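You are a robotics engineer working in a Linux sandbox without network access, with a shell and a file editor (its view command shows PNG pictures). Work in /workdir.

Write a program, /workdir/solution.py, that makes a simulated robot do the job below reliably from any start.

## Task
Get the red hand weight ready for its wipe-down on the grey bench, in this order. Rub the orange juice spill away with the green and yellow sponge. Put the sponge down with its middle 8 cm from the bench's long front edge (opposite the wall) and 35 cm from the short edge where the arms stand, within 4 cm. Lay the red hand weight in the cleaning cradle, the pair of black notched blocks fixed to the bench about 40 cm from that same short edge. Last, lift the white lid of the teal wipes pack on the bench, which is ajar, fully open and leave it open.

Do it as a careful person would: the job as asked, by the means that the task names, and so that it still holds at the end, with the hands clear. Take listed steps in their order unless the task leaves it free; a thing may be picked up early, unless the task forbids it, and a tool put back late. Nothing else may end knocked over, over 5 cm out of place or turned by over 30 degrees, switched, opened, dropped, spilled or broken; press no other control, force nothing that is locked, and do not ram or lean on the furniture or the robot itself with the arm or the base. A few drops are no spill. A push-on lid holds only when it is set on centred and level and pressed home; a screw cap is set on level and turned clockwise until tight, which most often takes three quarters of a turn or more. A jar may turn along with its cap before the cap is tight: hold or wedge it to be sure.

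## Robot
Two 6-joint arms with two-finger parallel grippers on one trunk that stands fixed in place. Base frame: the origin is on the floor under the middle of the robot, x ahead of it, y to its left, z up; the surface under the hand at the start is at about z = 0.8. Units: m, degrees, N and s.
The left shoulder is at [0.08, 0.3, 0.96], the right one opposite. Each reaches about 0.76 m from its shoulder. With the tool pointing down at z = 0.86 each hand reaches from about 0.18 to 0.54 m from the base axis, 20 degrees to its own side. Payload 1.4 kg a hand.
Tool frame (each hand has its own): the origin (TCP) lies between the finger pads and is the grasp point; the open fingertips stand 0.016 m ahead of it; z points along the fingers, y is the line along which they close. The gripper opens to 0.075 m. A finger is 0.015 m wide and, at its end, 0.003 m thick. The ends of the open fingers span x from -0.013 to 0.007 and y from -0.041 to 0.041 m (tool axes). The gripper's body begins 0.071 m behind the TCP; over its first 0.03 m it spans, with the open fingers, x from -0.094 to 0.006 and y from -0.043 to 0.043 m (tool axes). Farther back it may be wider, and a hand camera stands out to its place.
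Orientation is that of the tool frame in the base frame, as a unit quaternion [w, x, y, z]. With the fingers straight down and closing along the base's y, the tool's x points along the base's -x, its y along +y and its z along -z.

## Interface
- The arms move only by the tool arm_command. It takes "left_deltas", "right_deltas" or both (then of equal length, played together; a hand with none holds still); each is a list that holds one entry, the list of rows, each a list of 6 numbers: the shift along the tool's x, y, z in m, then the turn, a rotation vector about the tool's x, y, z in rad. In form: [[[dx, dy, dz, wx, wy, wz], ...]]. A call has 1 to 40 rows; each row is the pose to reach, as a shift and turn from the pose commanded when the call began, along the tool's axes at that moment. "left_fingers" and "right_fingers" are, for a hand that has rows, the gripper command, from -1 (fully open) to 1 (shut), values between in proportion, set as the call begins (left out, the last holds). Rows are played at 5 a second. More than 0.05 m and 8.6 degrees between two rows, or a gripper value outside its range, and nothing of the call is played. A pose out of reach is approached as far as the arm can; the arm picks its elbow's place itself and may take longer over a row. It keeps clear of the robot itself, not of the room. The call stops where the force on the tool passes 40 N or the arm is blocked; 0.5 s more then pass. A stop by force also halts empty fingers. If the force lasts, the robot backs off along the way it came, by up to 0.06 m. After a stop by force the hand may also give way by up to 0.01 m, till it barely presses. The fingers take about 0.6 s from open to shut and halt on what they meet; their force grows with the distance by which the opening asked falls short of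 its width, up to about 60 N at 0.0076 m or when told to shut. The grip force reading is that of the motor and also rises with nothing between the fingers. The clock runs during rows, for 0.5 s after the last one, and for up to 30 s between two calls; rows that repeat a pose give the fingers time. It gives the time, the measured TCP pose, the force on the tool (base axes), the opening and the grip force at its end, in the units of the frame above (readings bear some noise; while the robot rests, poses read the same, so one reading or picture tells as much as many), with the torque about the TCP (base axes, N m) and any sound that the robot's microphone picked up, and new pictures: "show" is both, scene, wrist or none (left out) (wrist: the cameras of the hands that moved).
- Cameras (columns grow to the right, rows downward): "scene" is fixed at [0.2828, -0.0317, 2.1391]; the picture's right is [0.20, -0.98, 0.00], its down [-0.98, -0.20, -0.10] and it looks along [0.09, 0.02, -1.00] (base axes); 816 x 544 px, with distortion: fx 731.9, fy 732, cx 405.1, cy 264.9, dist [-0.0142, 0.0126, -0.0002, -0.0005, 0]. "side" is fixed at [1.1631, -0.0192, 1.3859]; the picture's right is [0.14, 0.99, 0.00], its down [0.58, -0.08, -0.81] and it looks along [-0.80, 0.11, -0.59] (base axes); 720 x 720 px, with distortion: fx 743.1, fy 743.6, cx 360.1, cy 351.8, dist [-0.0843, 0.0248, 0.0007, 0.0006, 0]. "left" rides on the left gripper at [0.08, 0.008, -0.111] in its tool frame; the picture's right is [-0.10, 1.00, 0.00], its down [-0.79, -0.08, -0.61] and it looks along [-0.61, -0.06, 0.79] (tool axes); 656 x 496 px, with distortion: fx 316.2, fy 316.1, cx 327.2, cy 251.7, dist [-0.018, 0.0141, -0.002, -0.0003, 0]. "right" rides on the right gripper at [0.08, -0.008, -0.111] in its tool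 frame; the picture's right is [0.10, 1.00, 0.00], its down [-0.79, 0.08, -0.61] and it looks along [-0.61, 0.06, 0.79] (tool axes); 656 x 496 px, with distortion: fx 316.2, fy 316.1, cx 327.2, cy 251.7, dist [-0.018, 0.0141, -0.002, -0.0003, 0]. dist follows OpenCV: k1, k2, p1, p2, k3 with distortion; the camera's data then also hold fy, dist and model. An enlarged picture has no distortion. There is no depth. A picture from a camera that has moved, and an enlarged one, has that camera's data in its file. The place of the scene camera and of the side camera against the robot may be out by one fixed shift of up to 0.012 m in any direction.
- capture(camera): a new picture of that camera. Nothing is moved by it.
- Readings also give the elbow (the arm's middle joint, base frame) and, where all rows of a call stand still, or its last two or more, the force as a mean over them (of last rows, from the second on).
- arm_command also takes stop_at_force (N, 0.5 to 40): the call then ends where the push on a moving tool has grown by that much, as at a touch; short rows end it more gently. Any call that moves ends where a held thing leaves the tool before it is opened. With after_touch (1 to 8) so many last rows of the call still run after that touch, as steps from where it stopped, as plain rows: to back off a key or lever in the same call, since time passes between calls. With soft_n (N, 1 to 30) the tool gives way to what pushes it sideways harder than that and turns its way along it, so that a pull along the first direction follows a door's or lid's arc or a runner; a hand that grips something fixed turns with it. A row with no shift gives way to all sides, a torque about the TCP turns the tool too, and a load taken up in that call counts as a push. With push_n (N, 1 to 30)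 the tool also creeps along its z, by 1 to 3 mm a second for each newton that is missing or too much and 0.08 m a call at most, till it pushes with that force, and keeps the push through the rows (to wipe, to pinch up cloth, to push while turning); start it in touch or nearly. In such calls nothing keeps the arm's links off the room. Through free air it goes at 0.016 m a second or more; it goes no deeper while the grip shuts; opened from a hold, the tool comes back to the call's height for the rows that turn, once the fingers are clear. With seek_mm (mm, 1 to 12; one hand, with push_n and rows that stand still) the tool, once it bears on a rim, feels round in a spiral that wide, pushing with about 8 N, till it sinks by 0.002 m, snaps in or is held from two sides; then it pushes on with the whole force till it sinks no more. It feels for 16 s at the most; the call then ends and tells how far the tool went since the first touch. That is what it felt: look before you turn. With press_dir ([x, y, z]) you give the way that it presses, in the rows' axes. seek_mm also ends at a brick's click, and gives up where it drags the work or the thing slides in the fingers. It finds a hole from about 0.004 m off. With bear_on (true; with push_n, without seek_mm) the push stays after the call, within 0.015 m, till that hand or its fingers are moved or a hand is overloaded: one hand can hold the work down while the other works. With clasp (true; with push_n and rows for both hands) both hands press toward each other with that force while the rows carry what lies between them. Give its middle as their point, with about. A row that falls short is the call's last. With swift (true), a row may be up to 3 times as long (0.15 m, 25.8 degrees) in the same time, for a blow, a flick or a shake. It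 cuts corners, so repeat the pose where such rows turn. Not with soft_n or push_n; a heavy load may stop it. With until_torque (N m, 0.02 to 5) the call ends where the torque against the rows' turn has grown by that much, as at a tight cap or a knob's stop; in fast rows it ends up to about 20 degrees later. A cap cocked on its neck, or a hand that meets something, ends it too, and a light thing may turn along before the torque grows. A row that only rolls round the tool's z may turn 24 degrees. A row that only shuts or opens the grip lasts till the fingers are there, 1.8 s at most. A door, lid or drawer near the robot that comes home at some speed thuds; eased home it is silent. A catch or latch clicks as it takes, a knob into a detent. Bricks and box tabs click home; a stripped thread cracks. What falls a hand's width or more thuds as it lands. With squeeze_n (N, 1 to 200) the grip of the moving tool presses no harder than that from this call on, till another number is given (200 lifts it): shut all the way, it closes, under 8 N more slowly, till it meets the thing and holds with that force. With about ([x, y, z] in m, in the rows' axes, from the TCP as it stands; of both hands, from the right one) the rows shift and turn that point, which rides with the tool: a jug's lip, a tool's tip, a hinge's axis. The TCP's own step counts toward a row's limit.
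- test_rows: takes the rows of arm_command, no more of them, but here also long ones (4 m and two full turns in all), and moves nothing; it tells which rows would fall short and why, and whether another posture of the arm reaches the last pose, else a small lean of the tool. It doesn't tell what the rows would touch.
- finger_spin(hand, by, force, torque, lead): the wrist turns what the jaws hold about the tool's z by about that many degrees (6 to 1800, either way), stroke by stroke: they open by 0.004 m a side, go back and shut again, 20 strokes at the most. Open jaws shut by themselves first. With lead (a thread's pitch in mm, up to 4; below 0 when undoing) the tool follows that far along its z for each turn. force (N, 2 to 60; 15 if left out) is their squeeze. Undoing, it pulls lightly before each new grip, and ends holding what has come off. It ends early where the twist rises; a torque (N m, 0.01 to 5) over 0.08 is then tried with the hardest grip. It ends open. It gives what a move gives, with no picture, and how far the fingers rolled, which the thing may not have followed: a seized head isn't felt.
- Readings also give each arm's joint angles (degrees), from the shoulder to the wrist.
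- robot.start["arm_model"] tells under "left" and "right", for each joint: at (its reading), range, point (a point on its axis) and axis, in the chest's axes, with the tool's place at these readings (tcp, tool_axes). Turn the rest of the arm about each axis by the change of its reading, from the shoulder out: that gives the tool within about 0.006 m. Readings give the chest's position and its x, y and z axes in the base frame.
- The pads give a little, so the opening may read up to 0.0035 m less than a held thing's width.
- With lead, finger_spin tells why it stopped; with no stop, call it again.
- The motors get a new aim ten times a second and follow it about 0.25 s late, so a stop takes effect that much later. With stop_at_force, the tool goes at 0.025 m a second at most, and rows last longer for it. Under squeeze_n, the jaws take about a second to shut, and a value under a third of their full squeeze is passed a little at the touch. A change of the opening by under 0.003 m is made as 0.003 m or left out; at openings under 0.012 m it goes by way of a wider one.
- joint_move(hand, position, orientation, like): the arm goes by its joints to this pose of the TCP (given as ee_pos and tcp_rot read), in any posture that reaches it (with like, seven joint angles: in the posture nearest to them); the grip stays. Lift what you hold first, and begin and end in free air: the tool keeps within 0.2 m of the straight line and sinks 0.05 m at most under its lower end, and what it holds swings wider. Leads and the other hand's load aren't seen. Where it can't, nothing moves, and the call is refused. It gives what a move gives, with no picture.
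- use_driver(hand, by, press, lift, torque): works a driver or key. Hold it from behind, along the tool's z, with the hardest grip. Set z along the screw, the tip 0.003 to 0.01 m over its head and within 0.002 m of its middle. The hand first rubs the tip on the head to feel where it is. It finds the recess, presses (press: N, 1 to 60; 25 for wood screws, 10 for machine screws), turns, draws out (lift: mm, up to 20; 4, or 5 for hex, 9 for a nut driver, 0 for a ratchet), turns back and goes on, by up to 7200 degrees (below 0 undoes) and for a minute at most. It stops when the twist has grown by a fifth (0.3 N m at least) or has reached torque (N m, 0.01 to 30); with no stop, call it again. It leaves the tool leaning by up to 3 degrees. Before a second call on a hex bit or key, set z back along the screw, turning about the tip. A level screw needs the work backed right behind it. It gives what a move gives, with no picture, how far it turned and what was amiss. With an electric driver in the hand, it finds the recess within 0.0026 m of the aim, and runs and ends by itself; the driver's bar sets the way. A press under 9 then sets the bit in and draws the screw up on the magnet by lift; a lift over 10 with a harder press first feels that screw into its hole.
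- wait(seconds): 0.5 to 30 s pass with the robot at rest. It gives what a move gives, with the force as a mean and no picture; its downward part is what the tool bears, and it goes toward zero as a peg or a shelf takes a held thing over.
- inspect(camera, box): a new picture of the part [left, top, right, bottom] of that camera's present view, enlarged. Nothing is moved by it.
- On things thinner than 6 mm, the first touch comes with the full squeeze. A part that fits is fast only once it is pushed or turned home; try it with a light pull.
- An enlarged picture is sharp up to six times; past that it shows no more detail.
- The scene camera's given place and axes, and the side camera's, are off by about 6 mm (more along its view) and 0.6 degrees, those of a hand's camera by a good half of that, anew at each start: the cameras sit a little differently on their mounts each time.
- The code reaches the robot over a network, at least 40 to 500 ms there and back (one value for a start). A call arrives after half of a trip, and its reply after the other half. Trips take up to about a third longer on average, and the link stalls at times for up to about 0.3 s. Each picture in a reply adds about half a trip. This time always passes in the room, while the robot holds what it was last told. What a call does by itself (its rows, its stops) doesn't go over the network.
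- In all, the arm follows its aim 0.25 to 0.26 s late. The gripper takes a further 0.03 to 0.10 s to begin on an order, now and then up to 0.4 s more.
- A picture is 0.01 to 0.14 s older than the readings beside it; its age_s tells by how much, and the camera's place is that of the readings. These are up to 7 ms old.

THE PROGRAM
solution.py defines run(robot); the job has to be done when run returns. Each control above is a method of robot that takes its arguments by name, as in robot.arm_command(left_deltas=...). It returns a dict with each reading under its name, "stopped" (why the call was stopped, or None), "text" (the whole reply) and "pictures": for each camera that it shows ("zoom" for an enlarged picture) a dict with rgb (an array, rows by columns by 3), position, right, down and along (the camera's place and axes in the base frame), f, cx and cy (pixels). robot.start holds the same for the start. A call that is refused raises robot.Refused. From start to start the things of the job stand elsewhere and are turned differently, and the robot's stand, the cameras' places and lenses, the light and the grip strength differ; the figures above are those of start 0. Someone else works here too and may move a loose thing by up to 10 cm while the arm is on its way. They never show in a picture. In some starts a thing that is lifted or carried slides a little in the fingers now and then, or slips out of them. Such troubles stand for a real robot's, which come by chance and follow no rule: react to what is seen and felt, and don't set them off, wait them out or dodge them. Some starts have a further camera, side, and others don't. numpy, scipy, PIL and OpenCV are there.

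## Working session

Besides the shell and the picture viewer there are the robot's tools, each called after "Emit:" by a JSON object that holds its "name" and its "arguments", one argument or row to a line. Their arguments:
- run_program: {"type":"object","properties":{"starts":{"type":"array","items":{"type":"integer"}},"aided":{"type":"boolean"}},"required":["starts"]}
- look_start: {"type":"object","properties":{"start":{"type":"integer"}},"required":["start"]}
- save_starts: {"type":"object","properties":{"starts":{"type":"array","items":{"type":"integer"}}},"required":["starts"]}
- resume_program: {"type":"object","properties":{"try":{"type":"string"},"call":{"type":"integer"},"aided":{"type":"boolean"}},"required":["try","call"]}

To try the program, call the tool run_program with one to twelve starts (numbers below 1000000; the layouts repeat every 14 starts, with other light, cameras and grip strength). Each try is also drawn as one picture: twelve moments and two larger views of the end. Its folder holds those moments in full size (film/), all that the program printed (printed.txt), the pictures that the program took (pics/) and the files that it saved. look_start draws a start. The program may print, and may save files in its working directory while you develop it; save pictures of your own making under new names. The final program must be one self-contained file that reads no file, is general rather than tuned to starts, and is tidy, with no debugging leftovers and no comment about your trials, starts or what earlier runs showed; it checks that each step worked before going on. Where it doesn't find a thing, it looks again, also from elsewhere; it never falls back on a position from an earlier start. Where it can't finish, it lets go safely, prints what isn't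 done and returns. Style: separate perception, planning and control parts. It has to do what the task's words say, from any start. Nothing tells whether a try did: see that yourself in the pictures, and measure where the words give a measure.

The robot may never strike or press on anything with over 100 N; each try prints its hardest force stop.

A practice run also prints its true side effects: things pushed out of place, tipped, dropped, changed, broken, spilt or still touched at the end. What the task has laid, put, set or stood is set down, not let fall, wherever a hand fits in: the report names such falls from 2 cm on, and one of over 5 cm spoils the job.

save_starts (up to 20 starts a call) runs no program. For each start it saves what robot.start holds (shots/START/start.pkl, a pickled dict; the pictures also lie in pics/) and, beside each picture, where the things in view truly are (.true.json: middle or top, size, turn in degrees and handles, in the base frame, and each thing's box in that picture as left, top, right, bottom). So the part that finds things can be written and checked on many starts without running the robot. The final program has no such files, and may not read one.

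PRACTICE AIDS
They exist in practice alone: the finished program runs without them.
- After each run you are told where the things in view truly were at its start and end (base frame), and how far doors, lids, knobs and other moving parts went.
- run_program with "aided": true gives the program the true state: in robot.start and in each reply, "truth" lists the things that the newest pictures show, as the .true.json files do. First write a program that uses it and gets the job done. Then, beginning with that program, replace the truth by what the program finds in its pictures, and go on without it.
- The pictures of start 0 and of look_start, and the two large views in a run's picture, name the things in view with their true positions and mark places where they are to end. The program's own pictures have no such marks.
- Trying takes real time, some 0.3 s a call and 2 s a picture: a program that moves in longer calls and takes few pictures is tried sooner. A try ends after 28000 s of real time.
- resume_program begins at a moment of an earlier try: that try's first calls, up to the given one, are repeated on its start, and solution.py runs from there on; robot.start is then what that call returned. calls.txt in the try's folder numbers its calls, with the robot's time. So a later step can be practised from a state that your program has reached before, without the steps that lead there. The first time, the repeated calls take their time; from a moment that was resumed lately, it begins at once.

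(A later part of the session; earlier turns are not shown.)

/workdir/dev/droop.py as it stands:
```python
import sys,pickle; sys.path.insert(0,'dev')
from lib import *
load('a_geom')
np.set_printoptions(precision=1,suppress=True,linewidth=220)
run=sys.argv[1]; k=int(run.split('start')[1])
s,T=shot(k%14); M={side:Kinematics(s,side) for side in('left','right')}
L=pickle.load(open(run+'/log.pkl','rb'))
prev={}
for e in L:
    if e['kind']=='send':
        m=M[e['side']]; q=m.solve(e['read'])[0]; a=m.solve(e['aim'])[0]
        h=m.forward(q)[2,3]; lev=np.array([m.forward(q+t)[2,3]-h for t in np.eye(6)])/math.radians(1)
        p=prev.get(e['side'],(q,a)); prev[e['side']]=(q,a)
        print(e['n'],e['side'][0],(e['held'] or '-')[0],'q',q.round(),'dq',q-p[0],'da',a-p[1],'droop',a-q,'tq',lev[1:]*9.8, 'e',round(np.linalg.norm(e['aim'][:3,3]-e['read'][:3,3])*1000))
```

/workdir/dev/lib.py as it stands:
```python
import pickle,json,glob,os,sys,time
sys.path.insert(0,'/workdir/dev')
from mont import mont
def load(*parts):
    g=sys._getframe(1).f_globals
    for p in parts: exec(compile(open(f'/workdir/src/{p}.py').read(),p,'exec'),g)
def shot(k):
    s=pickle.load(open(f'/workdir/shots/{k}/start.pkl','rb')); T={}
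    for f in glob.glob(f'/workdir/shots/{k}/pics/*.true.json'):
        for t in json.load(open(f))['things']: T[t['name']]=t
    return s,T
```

View /workdir/runs/008_start1/film.png

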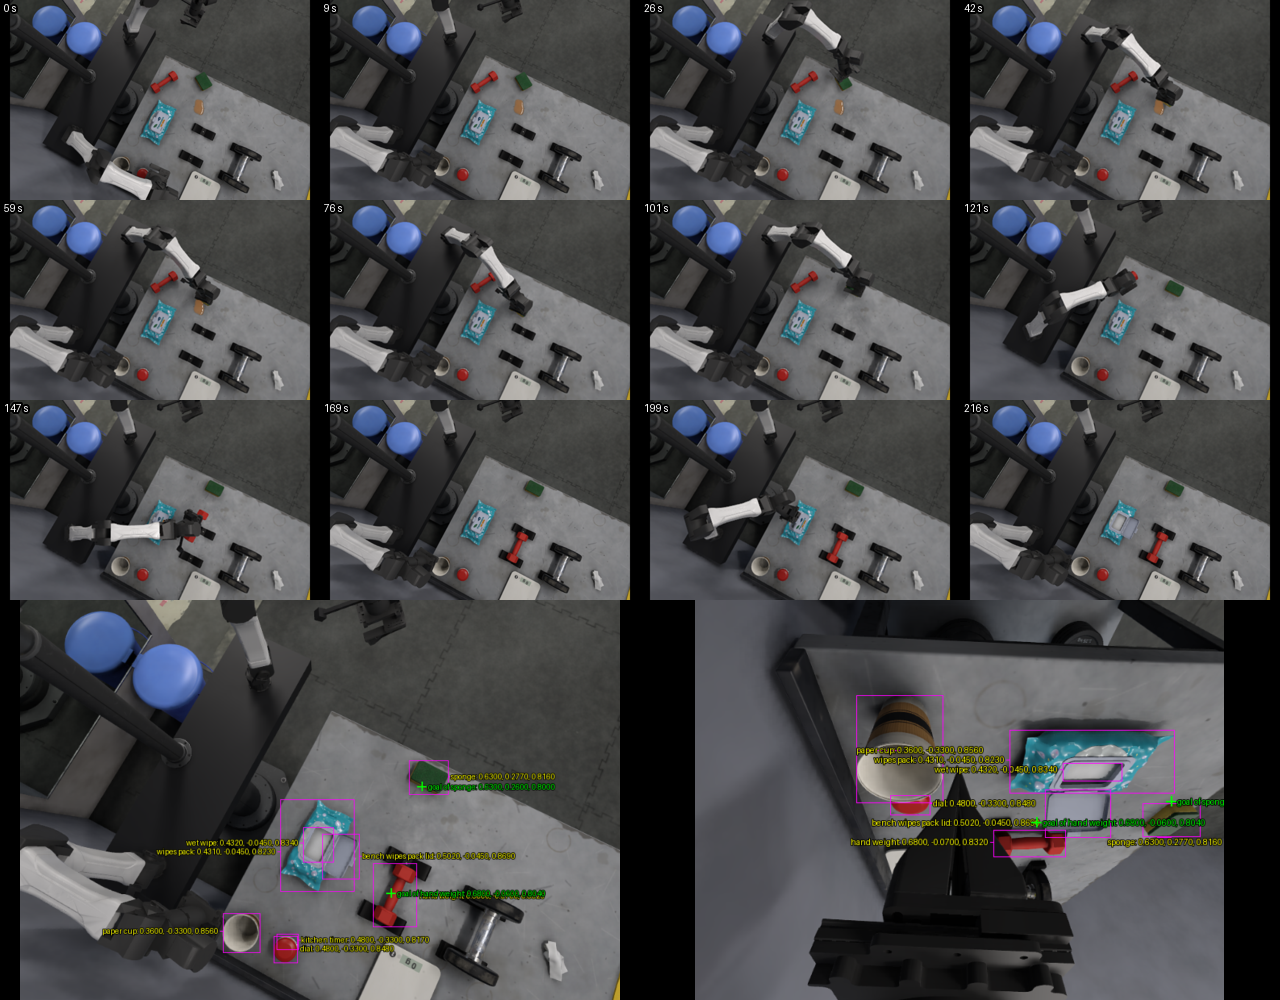

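```bash
cd /workdir && cat src/x_e6.py dev/calib.py dev/calib2.py dev/packview.py; cd dev && timeout 500 python3 tplan.py
```

```text
import pickle, time
def run(robot):
    t0 = time.time()
    job = Job(robot)
    for arm in (job.left, job.right): job.park(arm)
    job.survey()
    sc = job.scene; LOG = []
    W, S, P, C = sc.things[WEIGHT], sc.things[SPONGE], sc.things[PACK], sc.cradle
    def visit(arm, T):
        if arm.model.reach(T)[1] < 0.008: print('skip'); return
        arm.travel(T, Room(sc))
        r = job.link.call('capture', camera=arm.side)
        LOG.append(dict(side=arm.side, read=arm.read_pose, width=arm.width, picture=r['pictures'][arm.side], truth=r.get('truth')))
    def at(arm, thing, dz, turn, tilt, back=0.0):
        p = thing[:3, 3]
        return backed(tool_pose([p[0], p[1], 0.8 + dz], bearing(arm.model, p) + turn, tilt), back)
    a = job.left
    for T in (at(a, S, .09, 0, 30), at(a, S, .09, 45, 25), at(a, S, .09, -45, 25), at(a, W, .11, 0, 5), at(a, W, .11, 60, 15), at(a, W, .11, -60, 15), at(a, W, .08, 0, 40, .03), at(a, P, .14, 0, 30)):
        visit(a, T)
    job.park(a)
    a = job.right
    for T in (at(a, W, .10, 0, 35), at(a, W, .10, 40, 35), at(a, W, .10, -40, 35), plan_lid(a.model, sc).poses[0], at(a, P, .14, 0, 10), at(a, P, .14, -35, 35), at(a, P, .14, 50, 30),
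              above(weight_grip(C @ SEAT, 0, 20, 45), .07), above(weight_grip(C @ SEAT, 0, 20, -45), .07), at(a, C, .09, 0, 50)):
        visit(a, T)
    pickle.dump(dict(log=LOG, start={k: v for k, v in robot.start.items()}, scene={k.name: v for k, v in sc.things.items()} | dict(cradle=C)), open('log.pkl', 'wb'))
    print('real', time.time() - t0)
import sys,pickle; sys.path.insert(0,'dev')
from lib import *
load('a_geom','b_see','c_find')
np.set_printoptions(precision=1,suppress=True,linewidth=220)
def truths(tr,T):
    for t in tr or []:
        n=t['name']
        if n=='hand weight': T[WEIGHT]=level_pose(t['centre'],t['yaw']+90)
        if n=='wipes pack': T[PACK]=level_pose([*t['centre'][:2],0.8],t['yaw']-90)
        if n=='right cleaning cradle': T[CRADLE]=level_pose([*t['top'][:2],0.8],90)
        if n=='sponge':
            c=np.array(t['corners']); e=[c[1]-c[0],c[2]-c[1]]; e=max(e,key=np.linalg.norm)
            T[SPONGE]=level_pose(t['centre'],math.degrees(math.atan2(e[1],e[0])))
    return T
OUT={}
for run in sys.argv[1:]:
    D=pickle.load(open(run+'/log.pkl','rb')); st=D['start']; print(run)
    T=truths(st['truth'],{}); mounts={}; OUT[run]=[]
    print({k.name:(D['scene'][k.name][:3,3]-v[:3,3])*1000 for k,v in T.items()})
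    for e in D['log']:
        v=View(e['picture']); m,c=find_mount(v,e['read'],e['width'])
        if c>mounts.get(e['side'],(0,0))[1]: mounts[e['side']]=(m,c)
    ims=[]
    for e in D['log']:
        truths(e['truth'],T)
        K=Kinematics(st,e['side']); v=View(e['picture']); mount=mounts[e['side']][0]; tool=e['read']; v.frame=tool@mount
        hid=hand_mask(v,tool,e['width']); obs=[]
        for s,P in T.items():
            c=apply(inverse(v.frame),P[:3,3])
            if s is CRADLE or c[2]<0.05 or c[2]>0.4: continue
            p=shape_outline(v,s,mask_near(v,s,P,40),hid)
            if len(p)>40: obs.append((p,s.at(P),s))
        if not obs: print('none'); continue
        spread=np.array([.02,.02,.02,.1,.1,.1])
        f=lambda x:np.concatenate([outline_misfit(v,p,parts,nudged(tool,x)@mount) for p,parts,s in obs])
        x=robust_fit(lambda x:np.r_[f(x),x/spread],np.zeros(6))
        q=K.solve(tool)[0]
        print(e['side'][0],q.round(),'err mm',x[:3]*1000,'deg',np.degrees(x[3:]),'dq',K.solve(nudged(tool,x))[0]-q,[s.name[0] for _,_,s in obs],'%.1f'%np.percentile(abs(f(x)),70))
        OUT[run].append(dict(side=e['side'],q=q,tool=tool,mount=mount,obs=[(p,parts,s.name) for p,parts,s in obs],focal=v.focal,centre=v.centre,x=x))
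pickle.dump(OUT,open('dev/calib.pkl','wb'))
import sys,pickle; sys.path.insert(0,'dev')
from lib import *
load('a_geom','b_see','c_find')
np.set_printoptions(precision=1,suppress=True,linewidth=220)
O=pickle.load(open('dev/calib.pkl','rb'))
st,_=shot(1)
for run,E in O.items():
  for side in('left','right'):
    K=Kinematics(st,side); es=[e for e in E if e['side']==side and np.linalg.norm(e['x'][:3])<0.022 and (len(e['obs'])>1 or abs(e['q'][2]-100)>4 or side=='left')]
    def views(e):
        v=View.__new__(View); v.focal,v.centre=e['focal'],e['centre']; return v
    def true(e,x):
        return e['tool']@inverse(K.forward(e['q']))@K.forward(e['q']+x[:6])@pose(x[6:9]*0.001,cv2.Rodrigues(np.radians(x[9:12]))[0])
    def f(x,es):
        return np.concatenate([outline_misfit(views(e),p[::3],parts,true(e,x)@e['mount'])*(0.3 if n=='pack' else 1) for e in es for p,parts,n in e['obs']])
    for name,sp in(('joints',[3]*6+[.5]*3+[.3]*3),('joints+tool',[3]*6+[5]*3+[.5]*3)):
        x=np.zeros(12)
        for sc in (20,1): x=least_squares(lambda x:np.r_[f(x,es),x/sp],x,loss='soft_l1',f_scale=sc).x
        print(run,side,name,x,'px %.2f'%np.percentile(abs(f(x,es)),70))
        if name=='joints':
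          for e in es:
            d=difference(e['tool'],true(e,x)); print('    ',e['q'].round(),'model',d[:3]*1000,np.degrees(d[3:]),'resid',(e['x']-d)[:3]*1000,np.degrees((e['x']-d)[3:]),'px %.1f'%np.percentile(abs(f(x,[e])),70))
import sys,pickle; sys.path.insert(0,'dev')
from lib import *
load('a_geom','b_see','c_find')
O=pickle.load(open('dev/calib.pkl','rb')); files=[]
for run,E in O.items():
    D=pickle.load(open(run+'/log.pkl','rb'))
    for e in D['log']:
        if e['side']!='right': continue
        m=[x for x in E if np.allclose(x['tool'],e['read'])]
        if not m: continue
        m=m[0]; v=View(e['picture']); v.frame=nudged(m['tool'],m['x'])@m['mount']
        P=[level_pose([*t['centre'][:2],0.8],90) for t in D['start']['truth'] if t['name']=='wipes pack'][0]
        if np.linalg.norm(e['read'][:2,3]-P[:2,3])>0.15: continue
        im=np.clip(v.rgb*170,0,255).astype(np.uint8)[...,::-1].copy()
        cv2.drawContours(im,cv2.findContours(v.paint(PACK.at(P)),cv2.RETR_EXTERNAL,cv2.CHAIN_APPROX_NONE)[0],-1,(0,0,255),1)
        cv2.polylines(im,[v.project(apply(lid_pose(P,30),LID_RIM)).astype(np.int32)],True,(0,255,255),1)
        for p,_,n in m['obs']:
            for x in p: cv2.circle(im,tuple(int(a) for a in x),1,(0,255,0),-1)
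        f=f'/tmp/p{len(files)}.png'; cv2.imwrite(f,im); files.append(f)
print(' '.join(files))
0 sponge 0.60 q[ -7  50  67  52 -24 -78] tilt 25 0.7s
   weight 0.60 q[54 57 60 31 24 62] tilt 39 t35 l18 put l-40 0.80 q[ 19  62  61  10 -22 -74] tilt 51 lid 1.0 0.2s
1 sponge 0.90 q[ 3 39 90 26 17 33] tilt 30 0.7s
   weight 0.72 q[ 54  50  73  22 -14   1] tilt 37 t35 l12 put l-40 0.77 q[ 19  61  61  10 -22 -74] tilt 51 lid 1.0 0.2s
2 sponge 0.07 q[ 3 61 53 43 40 56] tilt 45 TURN -0.34 q[-11  44  83  25 -21 -34] tilt 35 bare 0.73 ASIDE [0.37 0.15] 91 -> 0.73 2.8s
   weight 0.63 q[ 48  60  53  47 -31 -33] tilt 37 t35 l12 put l-45 0.68 q[ 13  70  48  13 -25 -80] tilt 55 lid 1.0 0.2s
3 sponge 0.76 q[-7 51 69 29  1  2] tilt 30 0.7s
   weight 0.78 q[ 49  46  80  21 -17  -4] tilt 37 t35 l12 put l-35 0.82 q[ 14  61  59  19 -26 -77] tilt 48 lid 1.0 0.2s
4 sponge 0.49 q[ -9  60  53  38  -9 -25] tilt 30 0.6s
   weight 0.78 q[52 54 65 24  3 24] tilt 37 t35 l12 put l-35 0.82 q[ 14  61  59  19 -26 -77] tilt 48 lid 1.0 0.2s
5 sponge 0.30 q[10 59 56 53 44 73] tilt 45 TURN 0.19 q[ -8  48  73  37 -13 -29] tilt 25 bare 0.77 1.7s
   weight 0.31 q[59 64 48 37 29 77] tilt 42 t35 l24 put l-50 0.62 q[ 18  71  48   5 -20 -78] tilt 58 STAGE [0.43 0.18] 34 0.93 0.63 lid 0.99 2.7s
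6 sponge -2.20 q[ 4 81 14 69 43 80] tilt 46 TURN 0.37 q[-12  46  86   4 -12 -12] tilt 45 bare 0.46 ASIDE [0.37 0.15] 91 -> 0.46 4.2s
   weight 0.63 q[ 48  60  52  47 -31 -33] tilt 37 t35 l12 put l-50 0.68 q[ 13  67  57   2 -24 -81] tilt 58 lid 1.0 0.2s
7 sponge 0.67 q[-29  39  88  48 -30 -91] tilt 30 0.7s
   weight 0.75 q[ 50  55  62  41 -28 -38] tilt 35 t35 l6 put l-35 0.79 q[ 14  61  59  19 -26 -77] tilt 48 lid 1.0 0.2s
8 sponge 0.03 q[-13  36 100   3   8  -6] tilt 41 TURN -1.21 q[-3 58 55 70 35 95] tilt 35 bare 0.72 1.4s
   weight 0.68 q[ 57  50  70  42   6 -58] tilt 19 t5 l-18 put l45 0.72 q[11 67 50 19 13 98] tilt 45 lid 1.0 0.2s
9 sponge 0.23 q[-35  24 113  42 -35 -98] tilt 35 TURN 0.24 q[-16  14 125  26   3  13] tilt 15 bare 0.58 2.6s
   weight 0.81 q[39 55 58 55 -6 40] tilt 13 t5 l12 put l35 0.86 q[ 12  60  58  29  12 100] tilt 35 lid 1.0 0.2s
10 sponge -2.34 q[ 3 80 14 68 32 75] tilt 36 TURN -1.36 q[-10  55  64  28 -11 -16] tilt 35 bare 0.51 ASIDE [0.39 0.24] 76 -> 0.51 2.8s
   weight 0.31 q[ 63  66  46  28  11 -25] tilt 42 t35 l-24 put l-50 0.56 q[ 18  71  48   5 -20 -78] tilt 58 STAGE [0.43 0.18] 34 0.93 0.63 lid 0.99 4.0s
11 sponge 0.20 q[-24  34 102  11 -10 -15] tilt 35 TURN -0.70 q[-16  45  77  55  15  79] tilt 15 bare 0.60 1.4s
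   weight none STAGE [0.43 0.18] 34 0.88 0.63 lid 0.99 3.3s
12 sponge 0.64 q[  8  22 122  26  44  75] tilt 45 0.4s
   weight 0.65 q[49 39 93 13 12 37] tilt 37 t35 l12 put l-45 0.68 q[ 13  70  48  13 -25 -80] tilt 55 lid 1.0 0.2s
13 sponge 0.85 q[-4 58 60 39 39 55] tilt 45 0.5s
   weight 0.73 q[ 50  48  76  27 -24 -57] tilt 37 t35 l-12 put l-35 0.77 q[  9  59  63  19 -30 -82] tilt 48 lid 1.0 0.2s
```

```bash
cd /workdir && python3 dev/droop.py runs/008_start1 | cut -c1-200 | head -80
```

```text
1 l - q [40.  0. 99. 60.  0.  0.] dq [0. 0. 0. 0. 0. 0.] da [0. 0. 0. 0. 0. 0.] droop [-0.5 -0.5  0.6 -0.1 -0.1 -0.4] tq [-2.9 -2.8 -0.4  0.   0. ] e 4
2 r - q [  0. -14. 107.  67.   0.  -0.] dq [0. 0. 0. 0. 0. 0.] da [0. 0. 0. 0. 0. 0.] droop [-0.  -0.7  1.  -0.4 -0.3  0. ] tq [-2.2 -2.8 -0.4  0.  -0. ] e 3
5 l - q [40.  1. 99. 60. -0.  0.] dq [-0.1  0.1 -0.1  0.1 -0.   0.1] da [0. 0. 0. 0. 0. 0.] droop [-0.4 -0.6  0.7 -0.2 -0.  -0.5] tq [-2.9 -2.8 -0.4  0.   0. ] e 3
6 l - q [ 8. 25. 91. 42. 20. 38.] dq [-31.8  24.   -8.4 -18.1  19.7  38. ] da [-31.5  25.2  -9.7 -18.3  20.1  39.1] droop [-0.1  0.6 -0.6 -0.4  0.3  0.5] tq [-4.1 -3.  -0.6  0.3 -0. ] e 5
8 l - q [ 5. 29. 91. 35. 19. 35.] dq [-2.9  4.4  0.3 -7.1 -0.8 -3.2] da [-2.9  4.   1.2 -7.  -1.6 -3.7] droop [-0.1  0.2  0.4 -0.4 -0.4 -0. ] tq [-4.3 -3.  -0.6  0.3  0. ] e 4
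9 l - q [ 5. 29. 92. 35. 18. 35.] dq [ 0.   0.   0.9 -0.2 -1.  -0.3] da [-0.  -0.4  0.9  0.  -0.8 -0.5] droop [-0.1 -0.2  0.4 -0.2 -0.2 -0.2] tq [-4.2 -3.  -0.6  0.3  0. ] e 1
10 l - q [ 5. 29. 92. 35. 18. 35.] dq [-0.1  0.  -0.1  0.1  0.1  0. ] da [-0.  -0.4  0.   0.2  0.2 -0.2] droop [-0.1 -0.6  0.5 -0.1 -0.1 -0.5] tq [-4.2 -3.  -0.6  0.3  0. ] e 3
11 l - q [ 5. 29. 92. 35. 18. 34.] dq [ 0.  -0.1  0.1 -0.1  0.  -0.5] da [ 0.  -0.4  0.1  0.1  0.1 -0.3] droop [-0.1 -1.   0.5  0.1  0.  -0.3] tq [-4.2 -3.  -0.6  0.3  0. ] e 5
13 l - q [ 5. 29. 92. 33. 18. 34.] dq [-0.6  0.4 -0.  -1.7 -0.  -0.8] da [-0.7  2.   0.2 -2.6 -0.2 -0.4] droop [-0.2  0.5  0.7 -0.8 -0.1  0.1] tq [-4.3 -3.  -0.7  0.3  0. ] e 7
14 l - q [ 4. 31. 93. 32. 18. 34.] dq [-0.4  1.5  1.  -1.5 -0.3  0.2] da [-0.1  1.5  0.3 -0.9 -0.2  0.4] droop [ 0.1  0.6 -0.  -0.3  0.   0.3] tq [-4.3 -2.9 -0.6  0.3  0. ] e 4
15 l - q [ 5. 31. 93. 32. 18. 34.] dq [ 0.2 -0.   0.1 -0.1  0.1  0.1] da [ 0.3  0.  -0.7  0.5  0.2  0.2] droop [ 0.2  0.6 -0.8  0.4  0.1  0.4] tq [-4.3 -2.9 -0.6  0.3  0. ] e 3
16 l - q [ 5. 31. 92. 33. 18. 34.] dq [ 0.1  0.1 -1.1  0.8  0.   0.2] da [ 0.1  0.1 -0.8  0.6  0.1  0.1] droop [ 0.2  0.6 -0.5  0.2  0.1  0.4] tq [-4.3 -3.  -0.6  0.3  0. ] e 3
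17 l - q [ 4. 33. 92. 30. 18. 34.] dq [-0.3  2.2  0.1 -2.1  0.  -0.2] da [-0.7  2.5 -0.  -2.5 -0.3 -0.8] droop [-0.3  0.9 -0.6 -0.3 -0.2 -0.2] tq [-4.3 -2.9 -0.6  0.3  0. ] e 5
18 l - q [ 3. 36. 91. 28. 18. 33.] dq [-1.1  2.9 -0.8 -2.3 -0.4 -1.1] da [-1.1  2.6 -0.6 -2.5 -0.6 -1.2] droop [-0.2  0.6 -0.5 -0.5 -0.4 -0.4] tq [-4.4 -2.9 -0.6  0.3  0. ] e 4
19 l - q [ 3. 38. 91. 27. 17. 32.] dq [-0.4  1.8 -0.6 -1.5 -0.2 -0.6] da [-0.4  1.7 -0.4 -1.7 -0.4 -0.6] droop [-0.3  0.5 -0.3 -0.7 -0.5 -0.4] tq [-4.5 -2.9 -0.6  0.3  0. ] e 4
20 l - q [ 3. 38. 91. 26. 17. 32.] dq [-0.1 -0.   0.  -0.7 -0.2 -0. ] da [0. 0. 0. 0. 0. 0.] droop [-0.2  0.5 -0.3  0.  -0.3 -0.4] tq [-4.5 -2.9 -0.7  0.2  0. ] e 3
21 l s q [ 3. 35. 85. 36. 17. 32.] dq [-0.1 -2.8 -6.1 10.1  0.1  0.1] da [ 0.  -4.1 -6.5 10.6 -0.   0. ] droop [-0.2 -0.9 -0.7  0.5 -0.4 -0.4] tq [-4.5 -3.  -0.6  0.2 -0. ] e 10
22 l s q [ 3. 34. 84. 37. 17. 32.] dq [ 0.  -1.4 -1.1  1.1 -0.1 -0.3] da [ 0.1 -1.4 -0.4  0.5 -0.1 -0.1] droop [-0.1 -0.8 -0.  -0.  -0.4 -0.2] tq [-4.5 -3.1 -0.7  0.2  0. ] e 7
23 l s q [-12.  44.  68.  37.  -5.  -9.] dq [-15.    9.9 -15.2   0.2 -22.2 -40.7] da [-15.1  11.3 -15.2   0.1 -22.2 -40.9] droop [-0.2  0.5 -0.  -0.1 -0.4 -0.4] tq [-5.1 -3.3 -0.8 -0.1  0. ] e 4
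24 l s q [-12.  44.  69.  37.  -5.  -9.] dq [-0.1  0.9  0.4 -0.4 -0.1 -0.4] da [-0.1  1.3  0.  -0.1 -0.  -0.2] droop [-0.2  1.  -0.4  0.2 -0.3 -0.2] tq [-5.  -3.2 -0.8 -0.1  0. ] e 7
27 l s q [-11.  45.  70.  37.  -5.  -9.] dq [ 1.   0.2  1.5 -0.2  0.   0.4] da [ 1.3 -0.9  1.9 -0.7  0.4  0.7] droop [ 0.1 -0.1  0.1 -0.4 -0.   0.1] tq [-5.  -3.2 -0.7 -0.1  0. ] e 2
28 l s q [-11.  44.  70.  36.  -5.  -9.] dq [ 0.3 -0.1  0.2 -0.6  0.1  0.1] da [ 0.3 -1.   0.5 -0.5  0.3  0.3] droop [ 0.1 -1.   0.4 -0.4  0.2  0.3] tq [-5.  -3.2 -0.8 -0.1  0. ] e 7
29 l s q [-11.  43.  71.  36.  -5.  -8.] dq [-0.1 -1.   0.7 -0.3  0.2  0.2] da [-0.  -0.9  0.3  0.   0.2  0.2] droop [ 0.1 -0.9  0.  -0.1  0.2  0.4] tq [-5.  -3.2 -0.8 -0.1  0. ] e 8
30 l s q [-11.  43.  74.  32.  -5.  -8.] dq [-0.   0.   2.9 -4.1 -0.1  0.1] da [ 0.   1.4  2.7 -4.1  0.   0. ] droop [ 0.1  0.5 -0.1 -0.1  0.3  0.3] tq [-5.  -3.2 -0.8 -0.1  0. ] e 3
31 l s q [-11.  44.  74.  32.  -5.  -8.] dq [0.  0.3 0.  0.5 0.3 0.1] da [ 0.1  1.  -0.9  1.2  0.1 -0. ] droop [ 0.2  1.1 -1.1  0.6  0.1  0.2] tq [-5.  -3.2 -0.8 -0.   0. ] e 5
32 l s q [-11.  45.  73.  33.  -4.  -8.] dq [ 0.1  1.1 -0.7  0.3  0.1  0.2] da [ 0.   0.9 -0.5 -0.1 -0.2 -0.1] droop [ 0.1  0.9 -0.9  0.2 -0.2 -0.1] tq [-5.  -3.1 -0.8 -0.   0. ] e 4
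33 l s q [-11.  45.  73.  32.  -5.  -8.] dq [ 0.   0.5  0.1 -0.6 -0.1 -0.3] da [-0.1  0.2  1.  -1.6 -0.3 -0.3] droop [-0.   0.6 -0.1 -0.8 -0.5 -0.1] tq [-5.  -3.1 -0.8 -0.   0. ] e 4
34 l s q [-11.  45.  75.  30.  -5.  -8.] dq [-0.  -0.1  1.4 -2.4 -0.2 -0. ] da [-0.1 -0.   1.4 -1.8 -0.2 -0. ] droop [-0.1  0.6 -0.1 -0.1 -0.5 -0.1] tq [-5.  -3.2 -0.8 -0.1  0. ] e 4
35 l s q [-11.  45.  75.  29.  -5.  -8.] dq [-0.1  0.1  0.3 -0.2  0.   0. ] da [-0.1  0.3  0.4 -0.1 -0.   0. ] droop [-0.1  0.8 -0.  -0.  -0.5 -0.1] tq [-5.  -3.1 -0.8 -0.1  0. ] e 7
36 l s q [-11.  46.  75.  29.  -5.  -8.] dq [-0.   0.5  0.1 -0.2 -0.3 -0.1] da [-0.   0.4  0.3 -0.3 -0.1  0. ] droop [-0.1  0.8  0.2 -0.2 -0.3  0. ] tq [-5.  -3.1 -0.8 -0.1  0. ] e 8
37 l s q [-11.  46.  76.  28.  -5.  -8.] dq [-0.   0.1  0.8 -1.2  0.1  0.1] da [ 0.   0.3  0.7 -1.   0.3  0.1] droop [-0.   0.9  0.1 -0.  -0.1  0. ] tq [-5.  -3.1 -0.8 -0.1  0. ] e 9
38 l s q [-11.  46.  76.  28.  -5.  -8.] dq [-0.   0.2  0.1 -0.4 -0.   0. ] da [ 0.   0.5  0.3 -0.5  0.2  0. ] droop [ 0.   1.2  0.2 -0.1  0.1 -0. ] tq [-5.  -3.1 -0.8 -0.1  0. ] e 13
41 l s q [-18.  49.  72.  27.  -6. -14.] dq [-6.7  3.  -3.8 -0.5 -1.2 -5.9] da [-5.7  2.7 -3.7  1.9 -2.6 -5. ] droop [ 1.   1.   0.4  2.3 -1.3  0.9] tq [-5.2 -3.2 -0.9 -0.  -0. ] e 24
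42 l s q [-17.  48.  68.  38.  -7. -14.] dq [ 0.6 -0.9 -4.4 10.6 -0.8  0.2] da [ 0.  -2.8 -5.5  8.3  0.   0. ] droop [ 0.4 -1.  -0.7  0.  -0.5  0.7] tq [-5.  -3.  -0.6 -0.1  0. ] e 15
43 l s q [-17.  46.  67.  36.  -7. -14.] dq [-0.2 -2.1 -1.1 -2.1  0.3  0.3] da [-0.6 -1.9 -1.1 -2.3  0.8 -0.2] droop [ 0.1 -0.8 -0.8 -0.1  0.   0.2] tq [-5.2 -3.3 -0.8 -0.1 -0. ] e 13
44 l s q [-3. 46. 57. 42. -3. -4.] dq [14.4 -0.2 -9.6  6.   3.4  9.4] da [14.5 -0.2 -9.7  6.4  3.8  9.6] droop [ 0.2 -0.8 -0.9  0.2  0.4  0.3] tq [-5.3 -3.5 -1.  -0.   0. ] e 13
46 l s q [-2. 47. 61. 40. -1. -1.] dq [ 0.6  1.2  3.4 -1.3  2.7  2.9] da [ 0.5  2.5  4.6 -2.   2.3  2.6] droop [ 0.1  0.6  0.3 -0.4 -0.   0.1] tq [-5.2 -3.3 -0.9  0.   0. ] e 7
47 l s q [-2. 48. 63. 39. -1. -2.] dq [-0.   1.1  1.9 -1.1 -0.2 -0.1] da [-0.1  1.4  1.2 -0.6 -0.4 -0.3] droop [ 0.   0.8 -0.4  0.1 -0.2 -0.1] tq [-5.2 -3.2 -0.8  0.   0. ] e 6
50 l s q [-2. 50. 65. 36. -1. -2.] dq [ 0.1  1.5  2.4 -3.4  0.   0. ] da [ 0.2  1.3  2.8 -4.  -0.2 -0.2] droop [ 0.2  0.6  0.1 -0.6 -0.4 -0.3] tq [-5.2 -3.2 -0.8  0.   0. ] e 6
51 l s q [-2. 50. 65. 35. -1. -2.] dq [ 0.1  0.3  0.4 -1.1 -0.1 -0.4] da [ 0.1  0.1  1.2 -1.7 -0.2 -0.2] droop [ 0.2  0.3  0.9 -1.2 -0.6 -0.1] tq [-5.2 -3.2 -0.8  0.   0. ] e 7
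52 l s q [-2. 50. 66. 34. -1. -2.] dq [ 0.  -0.   1.2 -1.1 -0.4 -0. ] da [-0.  -0.   1.2 -1.3 -0.1  0.2] droop [ 0.1  0.3  0.9 -1.4 -0.4  0.1] tq [-5.2 -3.2 -0.8 -0.   0. ] e 7
53 l s q [-2. 50. 67. 32. -1. -2.] dq [ 0.   0.3  0.8 -1.2  0.1  0. ] da [-0.   0.3  0.7 -1.1  0.2  0.2] droop [ 0.1  0.3  0.8 -1.2 -0.3  0.3] tq [-5.2 -3.2 -0.8 -0.   0. ] e 6
54 l s q [-2. 50. 68. 31. -1. -2.] dq [-0.1 -0.2  1.1 -1.5 -0.1  0.1] da [-0.1  0.4  0.5 -0.8  0.1  0.2] droop [ 0.1  0.9  0.2 -0.6 -0.1  0.4] tq [-5.2 -3.2 -0.8 -0.   0. ] e 8
55 l s q [-2. 51. 69. 30. -1. -2.] dq [-0.   0.3  0.2 -0.6  0.3  0.2] da [-0.   0.7 -0.3  0.2  0.2  0.1] droop [ 0.1  1.3 -0.3  0.3 -0.2  0.2] tq [-5.2 -3.2 -0.8 -0.   0. ] e 11
56 l s q [-2. 51. 68. 30. -1. -2.] dq [ 0.   0.2 -0.2  0.  -0.1 -0. ] da [ 0.   0.6 -0.2  0.3 -0.1 -0.2] droop [ 0.1  1.7 -0.3  0.6 -0.1  0.1] tq [-5.2 -3.2 -0.8 -0.   0. ] e 16
57 l - q [-2. 51. 68. 30. -1. -2.] dq [ 0.   0.1 -0.1  0.2  0.   0. ] da [0. 0. 0. 0. 0. 0.] droop [ 0.1  1.6 -0.2  0.4 -0.1  0.1] tq [-5.2 -3.2 -0.8 -0.   0. ] e 14
58 l - q [-2. 51. 63. 39. -1. -2.] dq [-0.  -0.1 -5.3  8.3 -0.   0.1] da [-0.  -2.4 -6.1  8.5 -0.  -0. ] droop [ 0.1 -0.7 -1.   0.6 -0.1  0. ] tq [-5.1 -3.1 -0.7 -0.   0. ] e 12
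59 l - q [40. -0. 99. 60. -0. -0.] dq [ 41.9 -51.1  35.7  21.6   0.7   1.2] da [ 42.  -50.8  37.   21.4   1.    1.4] droop [ 0.3 -0.4  0.4  0.4  0.1  0.3] tq [-2.9 -2.9 -0.4  0.   0. ] e 4
62 r - q [ -0. -15. 108.  67.   0.  -0.] dq [-0.2 -0.2  0.6 -0.4 -0.2 -0.1] da [0. 0. 0. 0. 0. 0.] droop [ 0.1 -0.5  0.5 -0.  -0.2  0.2] tq [-2.2 -2.8 -0.4  0.  -0. ] e 2
63 r - q [ 52.  32.  82.  31. -15.  -1.] dq [ 52.2  46.8 -25.5 -35.4 -15.5  -0.9] da [ 52.3  47.8 -25.8 -35.8 -15.6  -1.1] droop [ 0.2  0.4  0.2 -0.5 -0.2 -0. ] tq [-4.7 -3.3 -0.9 -0.3  0.1] e 5
65 r - q [ 54.  40.  77.  28. -13.   2.] dq [ 2.3  8.1 -5.3 -3.   2.   3.4] da [ 2.3  8.1 -5.5 -3.4  2.6  3.7] droop [ 0.3  0.4  0.  -0.8  0.3  0.3] tq [-5.  -3.3 -0.9 -0.3  0.1] e 4
66 r - q [ 54.  40.  77.  28. -13.   3.] dq [ 0.   0.  -0.1 -0.6  0.4  0.4] da [ 0.1 -0.  -0.2 -0.3  0.5  0.4] droop [ 0.3  0.4 -0.  -0.5  0.3  0.3] tq [-5.  -3.3 -1.  -0.3  0.1] e 3
68 r - q [ 55.  42.  76.  27. -13.   3.] dq [ 0.5  2.  -1.1 -0.8  0.3  0.3] da [ 0.5  2.5 -2.  -0.5  0.4  0.5] droop [ 0.3  0.9 -0.9 -0.2  0.4  0.5] tq [-5.1 -3.3 -0.9 -0.3  0.1] e 5
69 r - q [ 55.  43.  75.  27. -12.   3.] dq [ 0.   0.7 -1.2 -0.1  0.1  0.4] da [ 0.   0.5 -0.9  0.3  0.1  0.2] droop [ 0.3  0.8 -0.7  0.2  0.4  0.2] tq [-5.1 -3.4 -1.  -0.3  0.1] e 4
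70 r - q [ 55.  43.  75.  27. -12.   3.] dq [-0.  -0.  -0.   0.2 -0.1 -0. ] da [-0.  -0.1  0.3  0.4 -0.  -0.2] droop [ 0.2  0.7 -0.4  0.4  0.4 -0. ] tq [-5.1 -3.4 -1.  -0.3  0.1] e 5
71 r - q [ 55.  43.  75.  27. -12.   3.] dq [ 0.2  0.   0.3  0.1  0.5 -0.1] da [-0.  -0.1  0.3  0.2  0.  -0.2] droop [ 0.1  0.6 -0.3  0.6 -0.1 -0.1] tq [-5.1 -3.3 -1.  -0.3  0.1] e 4
72 r - q [ 55.  45.  74.  27. -12.   3.] dq [ 0.1  2.4 -1.  -0.5 -0.1 -0. ] da [ 0.3  3.  -2.2 -0.8 -0.2  0.3] droop [ 0.2  1.1 -1.5  0.2 -0.2  0.1] tq [-5.2 -3.3 -0.9 -0.3  0.1] e 5
73 r - q [ 56.  49.  69.  26. -12.   4.] dq [ 0.5  4.1 -4.8 -0.4  0.1  0.5] da [ 0.6  3.6 -3.6 -1.   0.2  0.6] droop [ 0.2  0.6 -0.3 -0.4 -0.1  0.3] tq [-5.3 -3.3 -1.  -0.3  0.1] e 5
74 r - q [ 56.  51.  69.  25. -12.   4.] dq [ 0.3  1.8 -0.6 -0.8 -0.1  0.3] da [ 0.4  1.9 -0.9 -1.   0.2  0.4] droop [ 0.3  0.7 -0.6 -0.6  0.2  0.3] tq [-5.3 -3.3 -0.9 -0.3  0.1] e 5
75 r - q [ 56.  52.  67.  25. -12.   4.] dq [ 0.1  0.3 -1.2 -0.1  0.2 -0.1] da [ 0.   0.1 -0.3 -0.2  0.3  0. ] droop [ 0.2  0.5  0.3 -0.7  0.3  0.4] tq [-5.4 -3.4 -1.  -0.3  0.1] e 5
76 r - q [ 56.  52.  68.  25. -11.   4.] dq [ 0.  -0.   0.9 -0.7  0.4  0.3] da [-0.1 -0.2  0.9 -0.1  0.1  0.1] droop [0.1 0.2 0.3 0.  0.1 0.2] tq [-5.4 -3.3 -1.  -0.3  0.1] e 4
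77 r - q [ 56.  52.  68.  25. -12.   4.] dq [-0.   0.  -0.1  0.2 -0.1  0. ] da [-0.1 -0.2 -0.   0.7 -0.3 -0.2] droop [ 0.1 -0.1  0.4  0.5 -0.2 -0.1] tq [-5.4 -3.3 -1.  -0.3  0.1] e 5
78 r - q [ 56.  52.  68.  25. -12.   5.] dq [ 0.   0.  -0.   0.2 -0.3  0.1] da [0. 0. 0. 0. 0. 0.] droop [ 0.  -0.1  0.4  0.3  0.2 -0.2] tq [-5.4 -3.3 -1.  -0.3  0.1] e 4
79 r w q [ 56.  51.  67.  27. -11.   4.] dq [-0.  -0.5 -0.8  2.2  0.5 -0.4] da [ 0.  -5.1 -3.8  0.3 -0.4  0.1] droop [ 0.1 -4.7 -2.6 -1.6 -0.7  0.4] tq [-5.3 -3.3 -0.9 -0.3  0.1] e 70
80 r w q [ 56.  49.  61.  37. -11.   4.] dq [-0.1 -1.9 -6.5  9.8  0.3  0.2] da [ 0.  -2.4 -6.7  8.1 -0.5  0.4] droop [ 0.2 -5.2 -2.7 -3.3 -1.5  0.6] tq [-5.3 -3.3 -0.9 -0.3  0.1] e 80
81 r w q [ 56.  49.  60.  37. -11.   5.] dq [ 0.1 -0.3 -0.8 -0.1 -0.1  0.2] da [ 0.1 -0.5 -0.2 -1.7 -0.7  0.2] droop [ 0.2 -5.4 -2.1 -4.8 -2.1  0.6] tq [-5.3 -3.4 -0.9 -0.3  0.1] e 83
83 r w q [ 22.  55.  56.  21. -19. -69.] dq [-34.4   6.   -4.1 -15.7  -8.1 -74. ] da [-34.6   8.2  -5.4 -20.   -6.6 -76.1] droop [-0.1 -3.2 -3.5 -9.1 -0.6 -1.5] tq [-6.2 -4.1 -1.7 -0.1 -0.3] e 102
84 r w q [ 22.  58.  56.  18. -19. -71.] dq [-0.2  3.1 -0.5 -2.8  0.7 -1.2] da [-0.3  3.  -0.7 -3.1  1.2 -1.5] droop [-0.1 -3.4 -3.7 -9.3 -0.1 -1.9] tq [-6.3 -4.1 -1.7 -0.1 -0.3] e 108
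86 r w q [ 21.  59.  56.  22. -17. -69.] dq [-0.8  1.4  0.8  3.9  1.7  1.3] da [-0.6  4.8  4.5 13.2  1.8  3.2] droop [0. 0. 0. 0. 0. 0.] tq [-6.1 -3.9 -1.5 -0.1 -0.2] e 0
87 r w q [ 21.  59.  56.  22. -17. -69.] dq [-0.  -0.1 -0.   0.1 -0.  -0. ] da [-0.  -0.7 -1.2  1.8 -0.   0. ] droop [ 0.  -0.6 -1.1  1.7  0.   0. ] tq [-6.1 -3.9 -1.5 -0.1 -0.2] e 10
88 r w q [ 21.  59.  56.  22. -17. -69.] dq [ 0.2  0.   0.1 -0.3  0.   0.1] da [ 0.   0.4  0.4 -0.8  0.   0. ] droop [-0.1 -0.2 -0.9  1.2  0.  -0. ] tq [-6.1 -3.9 -1.5 -0.1 -0.2] e 5
89 r w q [ 21.  60.  56.  22. -17. -69.] dq [-0.2  0.2 -0.2  0.2 -0.  -0.1] da [-0.1  0.4  0.3 -0.6 -0.  -0.1] droop [-0.1  0.  -0.3  0.4  0.  -0. ] tq [-6.1 -3.9 -1.5 -0.1 -0.2] e 1
90 r - q [ 21.  59.  56.  20. -17. -70.] dq [-0.  -0.1 -0.7 -2.7 -0.  -0.8] da [0. 0. 0. 0. 0. 0.] droop [-0.   0.1  0.4  3.1  0.1  0.8] tq [-6.3 -4.  -1.6 -0.1 -0.3] e 18
91 r - q [ 19.  46.  71.  16. -18. -72.] dq [ -1.9 -13.2  15.2  -3.5  -1.4  -1.5] da [ -2.1 -12.3  14.1  -1.4  -1.5  -1.6] droop [-0.3  1.  -0.6  5.3 -0.   0.7] tq [-5.9 -4.1 -1.6 -0.1 -0.3] e 27
92 r - q [ 19.  44.  69.  20. -18. -72.] dq [-0.  -2.5 -1.2  3.9  0.1 -0. ] da [ 0.  -1.4 -4.4  5.8  0.   0. ] droop [-0.2  2.1 -3.8  7.3 -0.1  0.8] tq [-5.9 -4.1 -1.6 -0.1 -0.3] e 18
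93 r - q [ -3. -19. 114.  64.  -3.  -2.] dq [-21.5 -62.6  44.4  43.7  15.   69.4] da [-18.8 -59.   38.9  46.8  18.3  71.7] droop [ 2.5  5.8 -9.3 10.3  3.1  3.1] tq [-2.1 -2.9 -0.4 -0.1  0. ] e 20
96 r - q [ -3. -19. 114.  64.  -3.  -2.] dq [-0.1 -0.3  0.3  0.  -0.1  0.2] da [0. 0. 0. 0. 0. 0.] droop [ 2.6  6.1 -9.6 10.3  3.2  2.9] tq [-2.1 -2.9 -0.4 -0.1  0. ] e 20
97 r - q [ 63.   7. 130.   0.  54.  39.] dq [ 65.7  26.4  16.3 -63.3  57.2  40.8] da [ 63.2  21.2  17.1 -55.7  50.6  44.6] droop [ 0.1  0.8 -8.7 17.9 -3.4  6.6] tq [-3.4 -3.  -1.   0.9 -0. ] e 13
98 r - q [ 61.   2. 130.  10.  48.  44.] dq [-2.4 -5.2 -0.2  9.3 -6.   5. ] da [-2.6 -5.2  0.9  7.6 -6.6  3.8] droop [-0.1  0.8 -7.7 16.1 -4.   5.4] tq [-3.3 -3.2 -1.   0.8  0. ] e 15
99 r - q [ 60.   2. 131.   9.  47.  43.] dq [-0.3 -0.   0.7 -1.  -0.6 -1. ] da [-0.2 -0.   1.  -1.8 -0.6 -1.2] droop [ 0.   0.8 -7.4 15.4 -4.   5.3] tq [-3.3 -3.1 -1.   0.8  0. ] e 14
```

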